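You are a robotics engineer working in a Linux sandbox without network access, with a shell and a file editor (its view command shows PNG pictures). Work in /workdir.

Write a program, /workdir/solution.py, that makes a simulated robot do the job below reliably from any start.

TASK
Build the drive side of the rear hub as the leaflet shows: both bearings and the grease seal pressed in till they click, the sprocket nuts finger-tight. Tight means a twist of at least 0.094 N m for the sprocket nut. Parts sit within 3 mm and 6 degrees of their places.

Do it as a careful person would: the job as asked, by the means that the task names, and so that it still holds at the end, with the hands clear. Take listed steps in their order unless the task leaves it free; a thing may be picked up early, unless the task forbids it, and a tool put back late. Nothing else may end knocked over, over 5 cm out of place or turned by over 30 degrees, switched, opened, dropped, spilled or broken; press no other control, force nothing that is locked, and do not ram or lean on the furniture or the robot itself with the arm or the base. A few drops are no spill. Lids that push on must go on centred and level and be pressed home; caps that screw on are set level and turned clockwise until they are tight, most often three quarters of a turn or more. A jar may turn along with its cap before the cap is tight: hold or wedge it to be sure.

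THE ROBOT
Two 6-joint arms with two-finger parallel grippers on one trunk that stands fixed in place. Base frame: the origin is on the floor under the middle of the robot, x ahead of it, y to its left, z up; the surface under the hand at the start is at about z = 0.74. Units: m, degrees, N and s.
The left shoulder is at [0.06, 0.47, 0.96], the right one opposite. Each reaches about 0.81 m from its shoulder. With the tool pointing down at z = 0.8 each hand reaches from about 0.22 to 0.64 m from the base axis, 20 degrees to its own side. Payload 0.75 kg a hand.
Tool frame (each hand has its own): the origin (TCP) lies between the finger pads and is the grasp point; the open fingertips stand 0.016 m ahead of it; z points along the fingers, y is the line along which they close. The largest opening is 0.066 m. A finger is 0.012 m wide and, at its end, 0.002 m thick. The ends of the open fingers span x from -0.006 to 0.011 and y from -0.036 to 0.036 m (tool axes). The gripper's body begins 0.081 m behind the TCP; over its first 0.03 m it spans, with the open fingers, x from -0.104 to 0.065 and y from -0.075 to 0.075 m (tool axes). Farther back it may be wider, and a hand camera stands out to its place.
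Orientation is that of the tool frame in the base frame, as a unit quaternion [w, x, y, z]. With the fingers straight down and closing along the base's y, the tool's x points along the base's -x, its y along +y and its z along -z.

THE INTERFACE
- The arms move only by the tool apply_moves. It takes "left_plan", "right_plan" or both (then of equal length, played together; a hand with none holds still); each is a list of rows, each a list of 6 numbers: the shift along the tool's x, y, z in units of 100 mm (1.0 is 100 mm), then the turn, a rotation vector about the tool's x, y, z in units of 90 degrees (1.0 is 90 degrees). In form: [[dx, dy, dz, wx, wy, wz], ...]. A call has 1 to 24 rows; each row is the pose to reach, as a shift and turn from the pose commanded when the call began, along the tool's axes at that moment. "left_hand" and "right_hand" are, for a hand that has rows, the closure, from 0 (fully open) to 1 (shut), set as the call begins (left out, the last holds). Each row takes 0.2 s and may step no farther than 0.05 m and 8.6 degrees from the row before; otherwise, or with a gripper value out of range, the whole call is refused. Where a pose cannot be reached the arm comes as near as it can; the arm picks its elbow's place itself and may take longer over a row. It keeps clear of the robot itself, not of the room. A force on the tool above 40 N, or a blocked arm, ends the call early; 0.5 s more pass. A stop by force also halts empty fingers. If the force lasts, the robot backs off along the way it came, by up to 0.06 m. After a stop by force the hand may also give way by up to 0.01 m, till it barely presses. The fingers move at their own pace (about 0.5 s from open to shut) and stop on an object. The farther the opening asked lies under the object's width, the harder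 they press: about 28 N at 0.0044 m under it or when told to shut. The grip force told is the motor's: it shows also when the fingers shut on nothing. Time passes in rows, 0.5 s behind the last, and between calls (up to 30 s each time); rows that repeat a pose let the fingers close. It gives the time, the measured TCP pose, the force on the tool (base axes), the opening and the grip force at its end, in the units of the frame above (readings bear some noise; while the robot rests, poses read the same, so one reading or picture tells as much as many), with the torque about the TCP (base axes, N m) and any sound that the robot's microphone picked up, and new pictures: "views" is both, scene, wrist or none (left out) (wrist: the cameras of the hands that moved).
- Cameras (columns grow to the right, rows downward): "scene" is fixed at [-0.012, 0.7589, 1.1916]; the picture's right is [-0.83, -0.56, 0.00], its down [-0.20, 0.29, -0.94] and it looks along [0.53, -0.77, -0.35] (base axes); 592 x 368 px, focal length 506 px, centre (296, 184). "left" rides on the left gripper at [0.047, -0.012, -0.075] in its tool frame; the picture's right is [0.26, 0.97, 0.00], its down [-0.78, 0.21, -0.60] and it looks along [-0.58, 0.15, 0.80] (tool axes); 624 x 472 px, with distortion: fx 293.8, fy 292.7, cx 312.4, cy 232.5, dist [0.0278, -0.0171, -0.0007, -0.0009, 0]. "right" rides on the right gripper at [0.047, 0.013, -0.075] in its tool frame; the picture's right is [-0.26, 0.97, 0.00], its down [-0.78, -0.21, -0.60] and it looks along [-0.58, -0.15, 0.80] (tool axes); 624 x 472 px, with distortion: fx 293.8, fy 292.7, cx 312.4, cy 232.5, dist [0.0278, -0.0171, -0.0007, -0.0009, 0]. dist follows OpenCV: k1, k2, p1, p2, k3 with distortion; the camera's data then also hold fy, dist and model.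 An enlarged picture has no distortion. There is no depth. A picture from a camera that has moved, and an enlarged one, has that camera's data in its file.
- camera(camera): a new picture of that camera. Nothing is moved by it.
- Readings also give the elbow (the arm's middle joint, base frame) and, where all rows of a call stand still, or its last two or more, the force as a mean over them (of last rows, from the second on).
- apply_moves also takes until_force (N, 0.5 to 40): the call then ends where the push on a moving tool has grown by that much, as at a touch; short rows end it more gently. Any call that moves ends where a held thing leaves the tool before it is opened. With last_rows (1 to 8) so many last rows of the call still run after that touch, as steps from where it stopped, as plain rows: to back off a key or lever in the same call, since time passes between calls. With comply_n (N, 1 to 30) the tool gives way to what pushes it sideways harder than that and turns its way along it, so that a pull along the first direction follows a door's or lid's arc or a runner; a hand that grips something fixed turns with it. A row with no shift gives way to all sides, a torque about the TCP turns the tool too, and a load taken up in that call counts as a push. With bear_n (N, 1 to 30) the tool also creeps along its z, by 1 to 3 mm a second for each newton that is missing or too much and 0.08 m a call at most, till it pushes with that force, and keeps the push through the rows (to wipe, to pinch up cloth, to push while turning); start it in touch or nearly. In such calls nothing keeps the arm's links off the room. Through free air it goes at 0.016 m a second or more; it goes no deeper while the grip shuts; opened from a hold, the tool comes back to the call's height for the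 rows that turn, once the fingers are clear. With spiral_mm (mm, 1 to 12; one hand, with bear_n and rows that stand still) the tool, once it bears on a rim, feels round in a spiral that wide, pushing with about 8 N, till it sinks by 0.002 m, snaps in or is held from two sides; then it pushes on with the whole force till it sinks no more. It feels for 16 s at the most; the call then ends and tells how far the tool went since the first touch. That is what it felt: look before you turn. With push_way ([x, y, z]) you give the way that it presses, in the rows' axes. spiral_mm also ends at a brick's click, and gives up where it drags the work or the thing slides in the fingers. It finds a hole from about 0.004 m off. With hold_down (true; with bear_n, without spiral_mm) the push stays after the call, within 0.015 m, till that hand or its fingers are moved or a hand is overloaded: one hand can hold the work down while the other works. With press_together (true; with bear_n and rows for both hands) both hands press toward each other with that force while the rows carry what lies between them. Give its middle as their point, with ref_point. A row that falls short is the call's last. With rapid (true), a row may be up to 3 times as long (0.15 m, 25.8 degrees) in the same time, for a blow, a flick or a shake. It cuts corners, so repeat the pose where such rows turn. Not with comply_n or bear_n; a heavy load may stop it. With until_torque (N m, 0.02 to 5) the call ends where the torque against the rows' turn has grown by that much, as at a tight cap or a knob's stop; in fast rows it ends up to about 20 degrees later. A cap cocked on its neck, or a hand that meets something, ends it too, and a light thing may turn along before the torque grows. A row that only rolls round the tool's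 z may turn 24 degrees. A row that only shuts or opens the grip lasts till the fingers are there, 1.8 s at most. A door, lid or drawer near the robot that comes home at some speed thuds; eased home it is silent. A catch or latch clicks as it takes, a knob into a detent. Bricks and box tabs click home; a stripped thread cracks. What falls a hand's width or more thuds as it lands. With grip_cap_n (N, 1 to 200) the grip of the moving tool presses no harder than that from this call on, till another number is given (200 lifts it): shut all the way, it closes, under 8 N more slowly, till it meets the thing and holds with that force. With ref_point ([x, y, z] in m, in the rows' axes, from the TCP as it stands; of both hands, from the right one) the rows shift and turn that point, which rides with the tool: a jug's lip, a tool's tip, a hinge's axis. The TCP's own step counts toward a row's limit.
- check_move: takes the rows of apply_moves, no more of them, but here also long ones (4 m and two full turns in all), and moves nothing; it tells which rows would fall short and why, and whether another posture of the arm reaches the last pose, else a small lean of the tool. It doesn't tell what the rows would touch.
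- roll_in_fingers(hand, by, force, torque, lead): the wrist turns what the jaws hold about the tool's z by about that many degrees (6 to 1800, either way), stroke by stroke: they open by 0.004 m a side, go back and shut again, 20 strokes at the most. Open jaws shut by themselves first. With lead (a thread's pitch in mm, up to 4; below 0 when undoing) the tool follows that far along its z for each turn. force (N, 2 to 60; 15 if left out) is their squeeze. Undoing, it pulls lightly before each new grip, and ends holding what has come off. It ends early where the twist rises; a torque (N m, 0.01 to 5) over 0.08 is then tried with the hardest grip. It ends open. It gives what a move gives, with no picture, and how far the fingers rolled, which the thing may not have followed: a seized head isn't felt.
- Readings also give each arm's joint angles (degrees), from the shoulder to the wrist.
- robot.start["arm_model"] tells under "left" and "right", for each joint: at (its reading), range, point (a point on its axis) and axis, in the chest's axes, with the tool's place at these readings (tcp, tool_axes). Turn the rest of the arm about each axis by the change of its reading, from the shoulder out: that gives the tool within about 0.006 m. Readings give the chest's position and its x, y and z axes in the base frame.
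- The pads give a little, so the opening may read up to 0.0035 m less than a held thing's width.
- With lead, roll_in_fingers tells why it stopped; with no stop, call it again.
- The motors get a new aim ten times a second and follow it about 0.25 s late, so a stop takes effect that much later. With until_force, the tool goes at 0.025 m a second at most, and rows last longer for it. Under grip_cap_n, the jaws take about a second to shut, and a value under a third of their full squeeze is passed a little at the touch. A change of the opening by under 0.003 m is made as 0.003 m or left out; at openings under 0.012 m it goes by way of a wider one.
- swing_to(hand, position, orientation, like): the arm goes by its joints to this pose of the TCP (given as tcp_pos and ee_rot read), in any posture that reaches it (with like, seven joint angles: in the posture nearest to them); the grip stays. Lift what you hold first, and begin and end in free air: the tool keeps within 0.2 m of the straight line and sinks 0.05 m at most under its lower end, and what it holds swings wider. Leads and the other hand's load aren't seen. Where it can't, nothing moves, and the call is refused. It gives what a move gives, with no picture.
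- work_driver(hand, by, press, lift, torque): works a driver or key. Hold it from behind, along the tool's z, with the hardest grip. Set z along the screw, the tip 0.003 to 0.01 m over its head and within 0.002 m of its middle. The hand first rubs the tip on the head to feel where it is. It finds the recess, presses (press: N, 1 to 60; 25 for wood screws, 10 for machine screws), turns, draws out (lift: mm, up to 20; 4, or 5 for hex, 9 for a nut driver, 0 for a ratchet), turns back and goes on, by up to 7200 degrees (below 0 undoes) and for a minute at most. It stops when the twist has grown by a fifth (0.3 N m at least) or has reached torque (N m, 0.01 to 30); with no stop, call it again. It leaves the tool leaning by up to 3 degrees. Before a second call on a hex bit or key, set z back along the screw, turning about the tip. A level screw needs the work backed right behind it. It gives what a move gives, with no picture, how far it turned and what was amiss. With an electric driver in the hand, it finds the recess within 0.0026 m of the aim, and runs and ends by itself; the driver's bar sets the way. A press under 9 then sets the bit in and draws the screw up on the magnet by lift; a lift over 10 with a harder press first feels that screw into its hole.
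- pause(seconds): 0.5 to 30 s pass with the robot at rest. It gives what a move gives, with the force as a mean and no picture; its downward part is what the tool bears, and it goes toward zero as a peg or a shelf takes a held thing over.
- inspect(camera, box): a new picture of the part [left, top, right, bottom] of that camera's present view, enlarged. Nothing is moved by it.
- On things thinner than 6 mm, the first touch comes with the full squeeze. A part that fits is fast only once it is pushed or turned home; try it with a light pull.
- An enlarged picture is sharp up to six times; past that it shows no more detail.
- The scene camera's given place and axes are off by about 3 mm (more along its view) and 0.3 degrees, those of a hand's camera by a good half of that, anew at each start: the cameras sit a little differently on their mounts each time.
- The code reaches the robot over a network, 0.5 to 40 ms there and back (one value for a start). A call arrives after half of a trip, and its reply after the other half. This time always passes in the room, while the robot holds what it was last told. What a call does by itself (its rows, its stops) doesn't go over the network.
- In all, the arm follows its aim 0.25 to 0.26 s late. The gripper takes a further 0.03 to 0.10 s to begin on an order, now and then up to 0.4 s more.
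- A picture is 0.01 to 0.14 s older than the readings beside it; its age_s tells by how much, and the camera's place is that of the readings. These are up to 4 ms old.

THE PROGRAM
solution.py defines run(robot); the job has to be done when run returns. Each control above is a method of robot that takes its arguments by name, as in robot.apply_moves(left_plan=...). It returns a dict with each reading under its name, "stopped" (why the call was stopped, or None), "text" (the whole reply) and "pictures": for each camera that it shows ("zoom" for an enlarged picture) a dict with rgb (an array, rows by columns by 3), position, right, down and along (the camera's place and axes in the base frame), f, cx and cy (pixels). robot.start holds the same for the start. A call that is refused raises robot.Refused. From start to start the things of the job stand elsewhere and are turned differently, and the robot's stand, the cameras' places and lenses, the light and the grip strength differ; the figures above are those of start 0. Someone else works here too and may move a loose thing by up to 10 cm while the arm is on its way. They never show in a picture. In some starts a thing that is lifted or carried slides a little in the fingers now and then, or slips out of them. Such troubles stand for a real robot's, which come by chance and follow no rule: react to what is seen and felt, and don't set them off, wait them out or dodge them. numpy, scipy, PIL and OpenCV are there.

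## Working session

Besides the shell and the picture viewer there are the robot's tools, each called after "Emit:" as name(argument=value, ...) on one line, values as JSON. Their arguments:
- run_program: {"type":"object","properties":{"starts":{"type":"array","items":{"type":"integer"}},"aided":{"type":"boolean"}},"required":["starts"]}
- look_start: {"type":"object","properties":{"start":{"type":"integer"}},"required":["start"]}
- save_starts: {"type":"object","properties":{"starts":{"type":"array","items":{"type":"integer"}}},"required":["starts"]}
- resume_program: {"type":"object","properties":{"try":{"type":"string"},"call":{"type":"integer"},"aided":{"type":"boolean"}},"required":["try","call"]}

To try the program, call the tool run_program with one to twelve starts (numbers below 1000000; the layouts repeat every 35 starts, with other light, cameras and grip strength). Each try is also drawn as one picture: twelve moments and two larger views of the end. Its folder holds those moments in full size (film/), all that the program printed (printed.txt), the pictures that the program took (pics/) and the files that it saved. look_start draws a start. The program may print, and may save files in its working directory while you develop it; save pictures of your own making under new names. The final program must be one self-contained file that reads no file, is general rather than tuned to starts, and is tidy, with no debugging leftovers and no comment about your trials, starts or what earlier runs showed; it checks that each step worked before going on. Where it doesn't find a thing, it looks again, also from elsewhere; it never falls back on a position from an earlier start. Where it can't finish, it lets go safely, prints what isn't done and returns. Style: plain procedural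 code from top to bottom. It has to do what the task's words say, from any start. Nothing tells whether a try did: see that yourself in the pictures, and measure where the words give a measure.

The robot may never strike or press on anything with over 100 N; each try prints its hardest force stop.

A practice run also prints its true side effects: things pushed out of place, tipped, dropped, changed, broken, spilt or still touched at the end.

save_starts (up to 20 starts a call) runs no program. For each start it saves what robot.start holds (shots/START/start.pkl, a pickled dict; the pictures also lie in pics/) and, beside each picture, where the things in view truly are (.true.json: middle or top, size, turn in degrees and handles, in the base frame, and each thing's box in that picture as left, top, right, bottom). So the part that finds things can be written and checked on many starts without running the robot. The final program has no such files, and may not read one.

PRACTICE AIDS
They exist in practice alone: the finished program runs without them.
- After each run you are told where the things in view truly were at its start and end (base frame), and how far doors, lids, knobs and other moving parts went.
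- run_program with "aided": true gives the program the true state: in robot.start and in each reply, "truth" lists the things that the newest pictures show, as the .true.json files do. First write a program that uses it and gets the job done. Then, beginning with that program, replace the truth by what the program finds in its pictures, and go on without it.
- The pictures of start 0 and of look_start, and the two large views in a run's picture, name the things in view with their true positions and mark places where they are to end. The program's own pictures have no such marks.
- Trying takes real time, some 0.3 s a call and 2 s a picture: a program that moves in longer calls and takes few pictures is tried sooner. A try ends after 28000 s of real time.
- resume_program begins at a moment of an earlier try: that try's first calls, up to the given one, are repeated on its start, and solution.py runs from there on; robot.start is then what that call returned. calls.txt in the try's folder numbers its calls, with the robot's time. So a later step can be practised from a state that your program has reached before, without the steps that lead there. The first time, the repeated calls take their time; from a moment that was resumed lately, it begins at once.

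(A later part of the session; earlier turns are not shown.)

```bash
cd /workdir; wc -l src/*.py dev/*.py solution.py
```

```text
   100 src/10_geometry.py
   183 src/20_shapes.py
    43 src/30_hand_shape.py
   177 src/40_vision.py
    75 src/45_parts.py
    79 src/50_arm.py
   204 src/60_motion.py
   162 src/70_looking.py
   149 src/75_planning.py
   168 src/80_handling.py
     9 dev/an.py
    37 dev/armsim.py
    44 dev/ba.py
    69 dev/ba2.py
    19 dev/cam.py
    37 dev/dv.py
    52 dev/explib.py
    12 dev/fit1.py
    23 dev/fit2.py
    14 dev/fit3.py
    20 dev/fit4.py
    22 dev/flex0.py
    29 dev/flex1.py
    32 dev/flex2.py
    11 dev/hubmodel.py
    26 dev/kin.py
     9 dev/m.py
    14 dev/ortho.py
     9 dev/plot.py
    17 dev/prof.py
    14 dev/rect.py
    22 dev/seq.py
    36 dev/tp.py
    59 dev/xl.py
    20 dev/zoff.py
    23 solution.py
  2019 total
```

```bash
cd /workdir; cat src/10_geometry.py src/20_shapes.py src/30_hand_shape.py
```

```text
import itertools
import math
from types import SimpleNamespace

import cv2
import numpy as np
from scipy.spatial.transform import Rotation

MM = 0.001
DEG = math.pi / 180
UP = np.array([0.0, 0.0, 1.0])
ORIGIN = np.eye(4)


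# ---------------------------------------------------------------- poses (4 x 4 matrices)

def unit(v):
    v = np.asarray(v, float)
    return v / (np.linalg.norm(v, axis=-1, keepdims=True) + 1e-12)


def turn(vector):
    return cv2.Rodrigues(np.array(vector, float))[0]


def spin(axis, angles):
    """Rotation matrices about the y (1) or z (2) axis, for any array of angles."""
    i, j = (2, 0) if axis == 1 else (0, 1)
    result = np.zeros(np.shape(angles) + (3, 3))
    result[..., axis, axis] = 1
    result[..., i, i] = result[..., j, j] = np.cos(angles)
    result[..., j, i] = np.sin(angles)
    result[..., i, j] = -result[..., j, i]
    return result


def turn_vector(rotation):
    return Rotation.from_matrix(rotation).as_rotvec()


def pose_of(position=(0, 0, 0), rotation=None):
    pose = np.eye(4)
    pose[:3, 3] = position
    if rotation is not None:
        pose[:3, :3] = rotation
    return pose


def inverse(pose):
    return pose_of(-pose[:3, :3].T @ pose[:3, 3], pose[:3, :3].T)


def carry(pose, points):
    return np.asarray(points) @ pose[:3, :3].T + pose[:3, 3]


def shifted(pose, shift):
    return pose_of(pose[:3, 3] + shift, pose[:3, :3])


def nudged(pose, step):
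    """The pose shifted by step[:3] and turned about its own origin by step[3:], in outer axes."""
    return pose_of(pose[:3, 3] + step[:3], turn(step[3:]) @ pose[:3, :3])


def step_between(start, end):
    return np.r_[end[:3, 3] - start[:3, 3], turn_vector(end[:3, :3] @ start[:3, :3].T)]


def turn_onto(a, b):
    """The smallest rotation that takes direction a to direction b."""
    axis = np.cross(a, b)
    if np.linalg.norm(axis) < 1e-9:
        axis = np.cross(a, [0.6, 0.8, 0.1])
    return turn(unit(axis) * angle_between(a, b))


def angle_between(a, b):
    return math.atan2(np.linalg.norm(np.cross(a, b)), float(np.dot(a, b)))


def wrapped(angle, period=2 * math.pi):
    return (angle + period / 2) % period - period / 2


def heading(angle):
    return np.array([math.cos(angle), math.sin(angle), 0.0])


def bearing_of(vector):
    return math.atan2(vector[1], vector[0])


def cross_matrix(v):
    return np.array([[0, -v[2], v[1]], [v[2], 0, -v[0]], [-v[1], v[0], 0]])


def lever(offset):
    """Takes a shift and turn about one point to the same motion about another that lies `offset` away."""
    return np.block([[np.eye(3), -cross_matrix(offset)], [np.zeros((3, 3)), np.eye(3)]])


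# ---------------------------------------------------------------- solids, given in millimetres

def lathe(profile, x=0.0, y=0.0, paint="grey"):
    """A solid of revolution; the (radius, height) corners run counter-clockwise."""
    corners = np.array(profile, float) * MM
    ahead = np.roll(corners, -1, 0)
    normals = unit((ahead - corners)[:, ::-1] * [1, -1])
    centre = np.array([x, y, 0.0]) * MM
    points, tangents, outward = [], [], []
    for (radius, height), normal in zip(corners, unit(normals + np.roll(normals, 1, 0))):
        if radius > 0:
            angles = np.linspace(0, 2 * math.pi, 20 if radius < 5 * MM else 48 if radius < 15 * MM else 96, endpoint=False)
            radial = np.c_[np.cos(angles), np.sin(angles), 0 * angles]
            points.append(centre + radius * radial + height * UP)
            tangents.append(np.cross(UP, radial))
            outward.append(normal[0] * radial + normal[1] * UP)
    return SimpleNamespace(round=True, corners=corners, ahead=ahead, normals=normals, centre=centre, paint=paint,
                           points=np.vstack(points), tangents=np.vstack(tangents), outward=np.vstack(outward), cord=0.0)


def cord_ring(radius, cord, paint):
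    """A ring of round cord, which shows no edges but its silhouette."""
    solid = lathe(polygon(cord, 6, 30 * DEG, (radius, cord)), paint=paint)
    solid.cord, solid.radius = cord * MM, radius * MM
    return solid


def prism(outline, bottom, top, paint="grey", spacing=2.0, bevel=0.0, holes=()):
    """An upright prism with bevelled top edges; the (x, y) corners of each loop run counter-clockwise."""
    loops = [np.array(outline, float) * MM] + [np.array(hole, float)[::-1] * MM for hole in holes]
    corners, ahead, behind = (np.vstack([np.roll(loop, k, 0) for loop in loops]) for k in (0, -1, 1))
    normals, before = (unit(side[:, ::-1] * [1, -1]) for side in (ahead - corners, corners - behind))
    bottom, top, bevel = bottom * MM, top * MM, bevel * MM
    inset = corners - bevel * (normals + before) / (1 + (normals * before).sum(1, keepdims=True))
    lines = []
    for k, (a, b, normal) in enumerate(zip(corners, ahead, normals)):
        lines.append((np.r_[a, top - bevel], np.r_[b, top - bevel], np.r_[normal, 1]))
        lines.append((np.r_[a, bottom], np.r_[b, bottom], np.r_[normal, 0.5]))
        if bevel:
            lines.append((np.r_[inset[k], top], np.r_[inset[(k + 1) % len(inset)], top], UP))
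        if normal @ before[k] < 0.8 and top - bottom > 7 * MM:
            lines.append((np.r_[a, bottom], np.r_[a, top - bevel], np.r_[normal + before[k], 0]))
    points, tangents, outward = line_samples(lines, spacing * MM)
    return SimpleNamespace(round=False, corners=corners, ahead=ahead, normals=normals, bottom=bottom, top=top,
                           bevel=bevel, paint=paint, points=points, tangents=tangents, outward=outward, cord=0.0)


def line_samples(lines, spacing):
    points, tangents, outward = [np.zeros((0, 3))], [np.zeros((0, 3))], [np.zeros((0, 3))]
    for a, b, normal in lines:
        count = max(1, round(float(np.linalg.norm(b - a)) / spacing))
        points.append(a + (np.arange(count)[:, None] + 0.5) / count * (b - a))
        tangents.append(np.tile(unit(b - a), (count, 1)))
        outward.append(np.tile(unit(normal), (count, 1)))
    return np.vstack(points), np.vstack(tangents), np.vstack(outward)


def ring_profile(inner, outer, bottom, top, inner_chamfer, outer_chamfer):
    a, b = inner_chamfer, outer_chamfer
    return [(inner + a, bottom), (outer - b, bottom), (outer, bottom + b), (outer, top - b), (outer - b, top),
            (inner + a, top), (inner, top - a), (inner, bottom + a)]


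def rectangle(x0, x1, y0, y1, angle=0.0):
    return np.array([(x0, y0), (x1, y0), (x1, y1), (x0, y1)]) @ turn(UP * angle)[:2, :2].T


def polygon(radius, count, angle=0.0, middle=(0, 0)):
    return [(radius * heading(angle + k * 2 * math.pi / count))[:2] + middle for k in range(count)]


def flank_lines(solid, eye):
    """Where the walls of a solid of revolution turn away from an eye."""
    eye = eye - solid.centre
    distance, towards = math.hypot(eye[0], eye[1]) + 1e-9, bearing_of(eye)
    lines = []
    for a, b, (n_r, n_z) in zip(solid.corners, solid.ahead, solid.normals):
        if abs(n_r) > 0.5 and a[0] > 0 and abs(b[1] - a[1]) > 2.5 * MM:
            cosine = (a[0] - n_z / n_r * (eye[2] - a[1])) / distance
            if n_r > 0 and abs(cosine) < 1:
                for side in (-1, 1):
                    radial = heading(towards + side * math.acos(cosine))
                    lines.append((solid.centre + a[0] * radial + a[1] * UP, solid.centre + b[0] * radial + b[1] * UP,
                                  n_r * radial + n_z * UP))
    return lines


def edges_of(solid, eye):
    """Points, directions and outward normals of the edges and silhouettes of a solid for an eye."""
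    if solid.cord:
        radial = spin(2, np.arange(0, 360, 3) * DEG)[:, :, 0]
        core, tangents = solid.radius * radial + solid.cord * UP, np.cross(UP, radial)
        outward = unit(np.cross(tangents, eye - core))
        return [(core + side * solid.cord * outward, tangents, side * outward) for side in (-1, 1)]
    flanks = [line_samples(flank_lines(solid, eye), 1.2 * MM)] if solid.round else []
    return [(solid.points, solid.tangents, solid.outward)] + flanks


def first_hit(solid, starts, ways):
    """For each ray start + t * way the least t > 0 at which it meets the solid's skin, or infinity."""
    a, b = solid.corners, solid.ahead
    z0, dz = starts[:, 2:], ways[:, 2:] + 1e-12
    with np.errstate(divide="ignore", invalid="ignore"):
        if solid.round:
            flat, way = starts[:, :2] - solid.centre[:2], ways[:, :2]
            pp, pw, ww = ((u * v).sum(1, keepdims=True) for u, v in ((flat, flat), (flat, way), (way, way)))
            level = np.abs(b[:, 1] - a[:, 1]) < 1e-9
            t = (a[level, 1] - z0) / dz
            radius = np.sqrt(pp + 2 * pw * t + ww * t * t)
            hits = [np.where((radius - a[level, 0]) * (radius - b[level, 0]) <= 0, t, np.inf)]
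            wall = ~level & (a[:, 0] + b[:, 0] > 0)
            a, b = a[wall], b[wall]
            slope = (b[:, 0] - a[:, 0]) / (b[:, 1] - a[:, 1])
            r0, dr = a[:, 0] + slope * (z0 - a[:, 1]), slope * dz
            qa, qb, qc = ww - dr * dr, pw - r0 * dr, pp - r0 * r0
            root = np.sqrt(qb * qb - qa * qc)
            for t in ((-qb - root) / qa, (-qb + root) / qa):
                height = z0 + t * dz
                hits.append(np.where((height - a[:, 1]) * (height - b[:, 1]) <= 0, t, np.inf))
        else:
            side, top = b - a, solid.top - solid.bevel
            dx, dy = a[:, 0] - starts[:, :1], a[:, 1] - starts[:, 1:2]
            cross = ways[:, :1] * side[:, 1] - ways[:, 1:2] * side[:, 0]
            t = (dx * side[:, 1] - dy * side[:, 0]) / cross
            along = (dx * ways[:, 1:2] - dy * ways[:, :1]) / cross
            crossing = (along >= 0) & (along < 1)
            height = z0 + t * dz
            hits = [np.where(crossing & (height >= solid.bottom) & (height <= top), t, np.inf)]
            for level in (solid.bottom, top):
                cap = (level - z0) / dz
                hits.append(np.where((crossing & (t > cap)).sum(1, keepdims=True) % 2 == 1, cap, np.inf))
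        hits = np.hstack(hits)
        return np.where(hits > 0, hits, np.inf).min(1)


def polygon_distance(solid, flat):
    """Signed distance of plane points to a solid's section."""
    a, side = solid.corners, solid.ahead - solid.corners
    dx, dy = flat[:, :1] - a[:, 0], flat[:, 1:] - a[:, 1]
    along = np.clip((dx * side[:, 0] + dy * side[:, 1]) / ((side ** 2).sum(1) + 1e-18), 0, 1)
    squares = (dx - along * side[:, 0]) ** 2 + (dy - along * side[:, 1]) ** 2
    crossings = ((dy >= 0) != (dy >= side[:, 1])) & ((dx * side[:, 1] - dy * side[:, 0]) * side[:, 1] < 0)
    skin = (a[:, 0] + solid.ahead[:, 0] > 0) | (not solid.round)
    return np.sqrt(squares[:, skin].min(1)) * (1 - 2 * (crossings.sum(1) % 2))


def distance_to(solid, points):
    if solid.round:
        return polygon_distance(solid, np.c_[np.hypot(*(points - solid.centre).T[:2]), points[:, 2]])
    aside = polygon_distance(solid, points[:, :2])
    above = np.maximum(solid.bottom - points[:, 2], points[:, 2] - solid.top)
    return np.hypot(np.maximum(aside, 0), np.maximum(above, 0)) + np.minimum(np.maximum(aside, above), 0)


def clearance(clouds, radii, bodies, enough):
    """For each cloud of balls its least distance to the bodies (solids and a pose each), up to `enough`."""
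    count, size = clouds.shape[:2]
    least = np.full(count, enough)
    points, radii = clouds.reshape(-1, 3), np.tile(radii, count)
    order = np.argsort(points[:, 2] - radii)
    points, radii, owners = points[order], radii[order], order // size
    feet, reach = points[:, 2] - radii, radii + enough
    for solids, pose in bodies:
        for solid in solids:
            hull = carry(pose, solid.points)
            low, high = hull.min(0), hull.max(0)
            near = np.arange(np.searchsorted(feet, high[2] + enough))
            for axis in (1, 0):
                near = near[np.abs(points[near, axis] - (low + high)[axis] / 2) < (high - low)[axis] / 2 + reach[near]]
            if len(near):
                np.minimum.at(least, owners[near], distance_to(solid, carry(inverse(pose), points[near])) - radii[near])
    return least


def hidden_by(solids, points, eye):
    """Which points an eye cannot see for these solids (all in the solids' frame)."""
    hidden = np.zeros(len(points), bool)
    for solid in solids:
        rest = np.flatnonzero(~hidden)
        hidden[rest] = first_hit(solid, points[rest], eye - points[rest]) < 1
    return hidden


# Cross-sections of a finger in the tool's frame: z, least x, most x, inner y, outer y (from the finger's tip).
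FINGER = np.array([(16, -3.5, 8.5, 0, 2), (0, -8, 12, 1, 8.5), (-20, -14.5, 16, 3, 16.5), (-36, -20, 20, 4.5, 23),
                   (-43, -23, 26, 5.2, 25), (-52, -25, 28, 6, 26), (-72, -22, 22, 4, 25)]) * MM


def finger_sections(gap):
    """The corners of those cross-sections, by finger, section and corner."""
    return np.array([[[(x, side * (gap / 2 + y), z) for x in (x0, x1) for y in (y0, y1)]
                      for z, x0, x1, y0, y1 in FINGER] for side in (-1, 1)])


def mask_fingers(view, tool, gap):
    view.blind = np.zeros(view.rgb.shape[:2], np.uint8) if view.blind is None else view.blind
    margin = 2 * round(view.focal[0] * 0.008) + 1
    for finger in pixels_of(view, carry(tool, finger_sections(gap))):
        for near, far in zip(finger, finger[1:]):
            hull = cv2.convexHull(np.round(np.clip(np.vstack([near, far]), -9000, 9000)).astype(np.int32))
            cv2.fillConvexPoly(view.blind, hull, 1)
            cv2.polylines(view.blind, [hull], True, 1, margin)


def hand_balls():
    """Balls (x, y, z, radius) that fill one finger, measured from its tip's inner face, and the hand's body."""
    finger = []
    for z in np.array([16, 13.5, 11, 8, 4, 0, -5, -10, -16, -22, -29, -36, -43, -52, -62, -72]) * MM:
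        x0, x1, y0, y1 = (np.interp(-z, -FINGER[:, 0], column) for column in FINGER.T[1:])
        finger += [(x, y, z, max(0.0, -0.04 * z)) for x in np.linspace(x0, x1, 5) for y in (y0, y1)]
    body = [(x, y, z, 13) for x in (-16, 16) for y in np.linspace(-67, 67, 9) for z in (-86, -102)]
    body += [(56, y, -85, 18) for y in (-13, 0, 13)]
    body += [(x, y, z, 14) for x, z in ((-58, -118), (-75, -113), (-92, -108), (-102, -121)) for y in (-14, 0, 14)]
    body += [(0, 0, z, 45) for z in (-135, -170, -205)]
    return np.array(finger), np.array(body) * MM


FINGER_BALLS, BODY_BALLS = hand_balls()


def hand_cloud(gap):
    """The balls of the whole hand, for one opening or an array of them."""
    finger = FINGER_BALLS + np.multiply.outer(gap, [[0, 0.5, 0, 0]])
    return np.concatenate([finger, finger * [1, -1, 1, 1], BODY_BALLS + 0 * finger[..., :1, :]], -2)
```

```bash
cd /workdir; cat src/40_vision.py src/45_parts.py
```

```text
# ---------------------------------------------------------------- pictures and the fitting of outlines

def view_of(picture):
    """A picture with its optics; `pose` is the camera's (x right, y down, z along) in the base frame."""
    axes = Rotation.from_matrix(np.array([picture["right"], picture["down"], picture["along"]]).T).as_matrix()
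    rgb = np.asarray(picture["rgb"])
    return SimpleNamespace(rgb=rgb, tone=np.sqrt(rgb.astype(np.float32) / 255 + 0.01), fields={}, blind=None,
                           pose=pose_of(picture["position"], axes), size=np.array(rgb.shape[1::-1]),
                           focal=np.array([picture["f"], picture.get("fy", picture["f"])], float),
                           centre=np.array([picture["cx"], picture["cy"]], float) - PIXEL_MIDDLE,
                           lens=np.array(picture.get("dist", np.zeros(5)), float))


PIXEL_MIDDLE = 0.5


def pixels_of(view, points):
    """Pixels of points in the base frame; those behind the camera land far outside of the picture."""
    local = (np.asarray(points) - view.pose[:3, 3]) @ view.pose[:3, :3]
    flat = np.clip(local[..., :2] / np.maximum(local[..., 2:], 1e-4), -50, 50)
    if view.lens.any():
        k1, k2, p1, p2 = view.lens[:4]
        x, y = flat[..., :1], flat[..., 1:]
        rr = np.minimum(x * x + y * y, 2.5)
        flat = flat * (1 + k1 * rr + k2 * rr * rr) + np.concatenate(
            [2 * p1 * x * y + p2 * (rr + 2 * x * x), p1 * (rr + 2 * y * y) + 2 * p2 * x * y], -1)
    return flat * view.focal + view.centre


def rays_of(view, pixels):
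    flat = (np.asarray(pixels, float).reshape(-1, 2) - view.centre) / view.focal
    if view.lens.any():
        flat = cv2.undistortPoints(flat[:, None], np.eye(3), view.lens)[:, 0]
    return unit(np.c_[flat, np.ones(len(flat))]) @ view.pose[:3, :3].T


def on_level(view, pixels, height):
    rays = rays_of(view, pixels)
    return view.pose[:3, 3] + rays * (height - view.pose[2, 3]) / np.minimum(rays[:, 2:], -1e-3)


def sample(image, pixels):
    pixels = np.asarray(pixels, np.float32)
    flat = pixels.reshape(-1, 2)
    padded = np.vstack([flat, np.zeros((-len(flat) % 512 + 512, 2), np.float32)]).reshape(-1, 512, 2)
    values = cv2.remap(image, padded, None, cv2.INTER_LINEAR, borderMode=cv2.BORDER_REPLICATE)
    return values.reshape((-1,) + image.shape[2:])[:len(flat)].reshape(pixels.shape[:-1] + image.shape[2:])


def in_sight(view, pixels):
    inside = np.all((pixels > 3) & (pixels < view.size - 4), -1)
    if view.blind is not None:
        at = np.clip(pixels, 0, view.size - 1).astype(int)
        inside &= view.blind[at[..., 1], at[..., 0]] == 0
    return inside


def edge_field(view, blur):
    """Per pixel the direction of the edge there as a doubled angle, of a length near 1 on clear edges."""
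    if blur not in view.fields:
        smooth = cv2.GaussianBlur(view.tone, (0, 0), 0.8)
        gx, gy = (cv2.Sobel(smooth, cv2.CV_32F, *order, scale=1 / 8) for order in ((1, 0), (0, 1)))
        power = (gx * gx + gy * gy).mean(2)
        floor = max(12 * float(np.quantile(power[::4, ::4], 0.3)), 0.006 ** 2)
        field = np.dstack([(gx * gx - gy * gy).mean(2), (2 * gx * gy).mean(2)]) / (power + floor)[..., None]
        view.fields[blur] = cv2.GaussianBlur(field, (0, 0), blur) if blur else field
    return view.fields[blur]


def outline(view, solids, pose, screens=(), most=700):
    """Points (in the body's frame) and directions of the edges of a body that a view should show."""
    eye = carry(inverse(pose), view.pose[:3, 3])
    points, tangents, outward = map(np.vstack, zip(*[edges for solid in solids for edges in edges_of(solid, eye)]))
    keep = np.flatnonzero(in_sight(view, pixels_of(view, carry(pose, points))))
    keep = keep[np.linspace(0, len(keep) - 1, min(len(keep), 3 * most)).astype(int)]
    probes = points + 0.15 * MM * outward
    keep = keep[~hidden_by(solids, probes[keep], eye)]
    for others, their_pose in screens:
        relative = inverse(their_pose) @ pose
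        keep = keep[~hidden_by(others, carry(relative, probes[keep]), carry(relative, eye))]
    return points[keep], tangents[keep]


def drawn(view, points, tangents, pose):
    """Pixels of outline points and the unit normals to the outline there."""
    pixels = pixels_of(view, carry(pose, points))
    along = unit(pixels_of(view, carry(pose, points + 0.05 * MM * tangents)) - pixels)
    return pixels, along[:, ::-1] * [1, -1]


def agreement(view, pixels, normals, blur=0):
    """Per outline point, how well the picture has an edge of that direction there (-1 to 1)."""
    doubled = np.stack([normals[..., 0] ** 2 - normals[..., 1] ** 2, 2 * normals[..., 0] * normals[..., 1]], -1)
    return (sample(edge_field(view, blur), pixels) * doubled).sum(-1) * in_sight(view, pixels)


def best_shift(view, pixels, normals, reach):
    """The shift in the picture, up to `reach` pixels, that lays an outline best on the edges."""
    every = max(1, len(pixels) // 250)
    pixels, normals = pixels[::every], normals[::every]
    stride = max(1.0, reach / 16)
    steps = np.arange(-reach, reach + 0.1, stride)
    shifts = np.stack(np.meshgrid(steps, steps), -1).reshape(-1, 2)
    scores = agreement(view, pixels + shifts[:, None], normals, 1 if stride < 2 else 2).mean(1)
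    return shifts[scores.argmax()]


def edges_across(view, pixels, normals, reach):
    """Offsets along each normal of the picture's edges within `reach` pixels, and their weights."""
    offsets = np.arange(-reach - 2, reach + 2.1, 0.5)
    line = pixels[:, None] + offsets[:, None] * normals[:, None]
    side = normals[:, None, ::-1] * [1, -1]
    tones = sum(sample(view.tone, line + k * side) for k in (-1, 0, 1)) / 3
    slope = np.linalg.norm(tones[:, 3:] - tones[:, :-3] + tones[:, 2:-1] - tones[:, 1:-2], axis=2)
    before, here, after = slope[:, :-2], slope[:, 1:-1], slope[:, 2:]
    where = offsets[2:-3] + 0.25 + 0.25 * (after - before) / np.maximum(2 * here - before - after, 1e-9)
    peak = (here > before) & (here >= after)
    where = np.where(peak, where, 0)
    clarity = agreement(view, pixels[:, None] + where[..., None] * normals[:, None], normals[:, None])
    return where, peak * np.clip(clarity, 0, 1) ** 2 * np.minimum(here / 0.12, 1) ** 0.5


def pixel_slopes(view, points, normals, origin):
    """How far outline points move along their normals per shift and turn (about origin) of the body."""
    base = pixels_of(view, points)
    slopes = np.stack([((pixels_of(view, points + 1e-5 * axis) - base) * normals).sum(1) / 1e-5
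                       for axis in np.eye(3)], 1)
    return np.c_[slopes, np.cross(points - origin, slopes)]


def firmness(shift, tilt, axes=ORIGIN[:3, :3], pivot=(0, 0, 0)):
    """The information matrix of a pose known to these standard deviations, along the given axes and about a
    pivot that lies so far from its origin."""
    both = lever(pivot).T @ np.kron(np.eye(2), axes)
    return both @ np.diag(1 / np.r_[np.ones(3) * shift, np.ones(3) * tilt] ** 2) @ both.T


def fit(views, solids, pose, firm, screens=(), search=0, reaches=(7, 4, 3), expected=None):
    """Lay a body's outline on the edges of the views, held to the expected pose with the information `firm`.
    The result has the pose, the share of the outline that met an edge, its count and its information."""
    expected = pose if expected is None else expected
    result = SimpleNamespace(pose=pose, share=0.0, count=0, firm=np.zeros((6, 6)))
    if search:
        view = views[0]
        pixels, normals = drawn(view, *outline(view, solids, pose, screens), pose)
        if len(pixels) < 12:
            return result
        shift = best_shift(view, pixels, normals, search)
        points = carry(pose, outline(view, solids, pose, screens)[0])
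        slopes = pixel_slopes(view, points, normals, pose[:3, 3])
        pose = nudged(pose, np.linalg.solve(slopes.T @ slopes + 0.05 * firm, slopes.T @ (normals @ shift)))
    for reach in reaches:
        slopes, where, weight = [], [], []
        for view in views:
            points, tangents = outline(view, solids, pose, screens)
            if len(points):
                pixels, normals = drawn(view, points, tangents, pose)
                slopes.append(pixel_slopes(view, carry(pose, points), normals, pose[:3, 3]))
                for store, values in zip((where, weight), edges_across(view, pixels, normals, reach)):
                    store.append(values)
        if sum(map(len, slopes)) < 12:
            return result
        slopes, where, weight = np.vstack(slopes), np.vstack(where), np.vstack(weight)
        trust = min(1.0, 60 / len(slopes))
        step, pull = np.zeros(6), step_between(pose, expected)
        for width in np.geomspace(reach / 2.2, max(0.7, reach / 6), 8):
            miss = where - (slopes @ step)[:, None]
            vote = weight * np.exp(-0.5 * (miss / width) ** 2)
            vote /= vote.sum(1, keepdims=True) + 0.15
            seen = slopes.T * vote.sum(1) @ slopes * trust / width ** 2
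            step = np.linalg.solve(seen + firm, slopes.T @ (vote * where).sum(1) * trust / width ** 2 + firm @ pull)
        pose = nudged(pose, step)
        met = (weight * (np.abs(where - (slopes @ step)[:, None]) < 1.3)).max(1) > 0.1
        result = SimpleNamespace(pose=pose, share=float(met.mean()), count=len(met), firm=seen)
    return result


# ---------------------------------------------------------------- the hub, its tray and the parts

HUB = [lathe([(0, 50), (6, 50), (6, 127.5), (4.5, 129), (0, 129)]),
       lathe([(10.3, 19.5), (75, 19.5), (75, 22.5), (62.5, 22.5), (62.5, 53), (75, 53), (75, 56), (65, 56), (65, 83.3),
              (64.3, 84), (60.1, 84), (58.9, 82.8), (58.9, 61), (29, 61), (29, 79), (28, 80), (23, 80), (23, 85.4),
              (22.3, 86.1), (19.7, 86.1), (18.7, 85.1), (18.7, 74), (11.3, 74), (10.3, 73)]),
       prism(rectangle(-95, 95, -85, 85), 0, 9.7, "blue", spacing=4.1)]
HUB += [prism(rectangle(27, 61, -3.05, 3.05, (45 + 90 * k) * DEG), 61, 81, spacing=2.3, bevel=1.5) for k in range(4)]
SLAB = [prism(rectangle(-189.8, 119.8, -389.9, 389.9), -9, 0, spacing=3.1)]
TRAY = [prism(rectangle(-189.8, 119.8, y, y + 11.5), 0, 19.3, spacing=3.1) for y in (378.4, -389.9)]
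TRAY += [lathe([(0, 0), (25.5, 0), (25.5, 14.2), (22.5, 14.2), (22.5, 16), (0, 16)], 70, 300)]
PROPS = [lathe([(31, 0), (48, 0), (48, 9.8), (31, 9.8)], -107, -270)]
TABLE = -9 * MM
STUDS = [50 * heading(k * 90 * DEG)[:2] for k in range(4)]
RUBBER_HALF = np.array([(-13.55, 3.6), (14, 3.6), (11.9, 15.9), (7.4, 27.1), (0, 37.9), (-13.55, 24.8)])
TEETH = [(radius * heading((k + share) * 2 * math.pi / 34))[:2] for k in range(34)
         for share, radius in ((-0.08, 72.2), (0.08, 72.2), (0.3, 65.5), (0.5, 64.5), (0.7, 65.5))]


def bearing_solids(inner, outer, shield, paint):
    return [lathe([(inner + 0.7, 0), (shield[0], 0), (shield[1], 0), (outer - 0.8, 0), (outer, 0.8), (outer, 11.2),
                   (outer - 0.8, 12), (shield[1], 12), (shield[0], 12), (inner + 0.7, 12), (inner, 11.3), (inner, 0.7)],
                  paint=paint)]


def kind_of(solids, mass, folds=0, flips=False):
    """`folds` is the number of turns about its axis that leave a part the same, 0 for a round one."""
    points = np.vstack([solid.points for solid in solids])
    skin = points[np.unique(np.round(points / (2.5 * MM)), axis=0, return_index=True)[1]]
    height, radius = points[:, 2].max(), np.hypot(*points.T[:2]).max()
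    return SimpleNamespace(solids=solids, mass=mass, folds=folds, flips=flips, skin=skin, height=height, radius=radius,
                           reach=math.hypot(radius, height / 2))


KINDS = {
    "tube": kind_of([lathe(ring_profile(6.2, 9.75, 0, 46.5, 1, 0.8), paint="black")], 0.06, flips=True),
    "hub bearing": kind_of(bearing_solids(6.15, 18.5, (9, 15.65), "red"), 0.06, flips=True),
    "rubber": kind_of([prism(RUBBER_HALF, 1.1, 20, "black", 1.4, 1.15),
                       prism(RUBBER_HALF[::-1] * [1, -1], 1.1, 20, "black", 1.4, 1.15),
                       prism(rectangle(-12.2, 12.6, -3.6, 3.6), 0, 4.6, "black")], 0.03, 1),
    "O-ring": kind_of([cord_ring(25, 1.5, "green")], 0.002, flips=True),
    "sleeve": kind_of([lathe([(6.65, 0), (11.2, 0), (11.5, 0.3), (11.5, 2.5), (8.3, 2.5), (8.3, 13.7), (7.5, 14.5),
                              (6.65, 14.5), (6.25, 14.1), (6.25, 0.4)], paint="brass")], 0.015),
    "carrier": kind_of([lathe([(16, 17.3), (62.5, 17.3), (62.5, 20.6), (61.5, 21.6), (26.9, 21.6), (26.9, 38.2),
                               (26.4, 38.7), (20.2, 38.7), (20.2, 19.7), (16, 19.7)])]
                       + [lathe([(0, 21.6), (3.8, 21.6), (3.8, 39.2), (3, 40), (0, 40)], *stud, "black") for stud in STUDS]
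                       + [prism(rectangle(32, 57, -3, 3, k * 90 * DEG), 0, 17.3, spacing=4) for k in range(4)], 0.25, 4),
    "carrier bearing": kind_of(bearing_solids(8.55, 20, (11.2, 17.35), "blue"), 0.065, flips=True),
    "seal": kind_of([lathe(ring_profile(12.4, 20, 0, 7.7, 1.2, 0.4), paint="brown")], 0.008, flips=True),
    "collar": kind_of([lathe(ring_profile(6.2, 12, 0, 20, 1, 1))], 0.05, flips=True),
    "sprocket": kind_of([prism(TEETH, 0, 5.9, spacing=3.7, holes=[polygon(27.7, 40)] + [
        polygon(4.4, 12, middle=stud) for stud in STUDS] + [
        polygon(11.3, 24, middle=49 * heading((45 + k * 90) * DEG)[:2]) for k in range(4)])], 0.3, 2),
    "nut": kind_of([lathe([(4.3, 0), (8.15, 0), (8.15, 1.2), (4.3, 1.2)], paint="brass"),
                    prism(polygon(7.5, 6), 1.2, 10, "brass", 0.9, holes=[polygon(4.3, 20)])], 0.008, 6),
    "driver": kind_of([lathe([(0, 0), (18, 0), (18, 51), (21, 51), (21, 60), (19, 62), (0, 62)], paint="yellow")], 0.08),
}


def middle_of(kind, pose):
    return carry(pose, UP * KINDS[kind].height / 2)


def obstacles(*ignored):
    return [(HUB + TRAY + PROPS, ORIGIN)] + [(KINDS[thing.kind].solids, thing.pose) for thing in cell.things
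                                             if not any(thing is other for other in ignored)]


def floor_under(points, margin=0.0):
    """The height of the tray or the table under each point."""
    corners = SLAB[0].corners
    inside = (points[..., :2] > corners.min(0) - margin) & (points[..., :2] < corners.max(0) + margin)
    return np.where(inside.all(-1), 0.0, TABLE)
```

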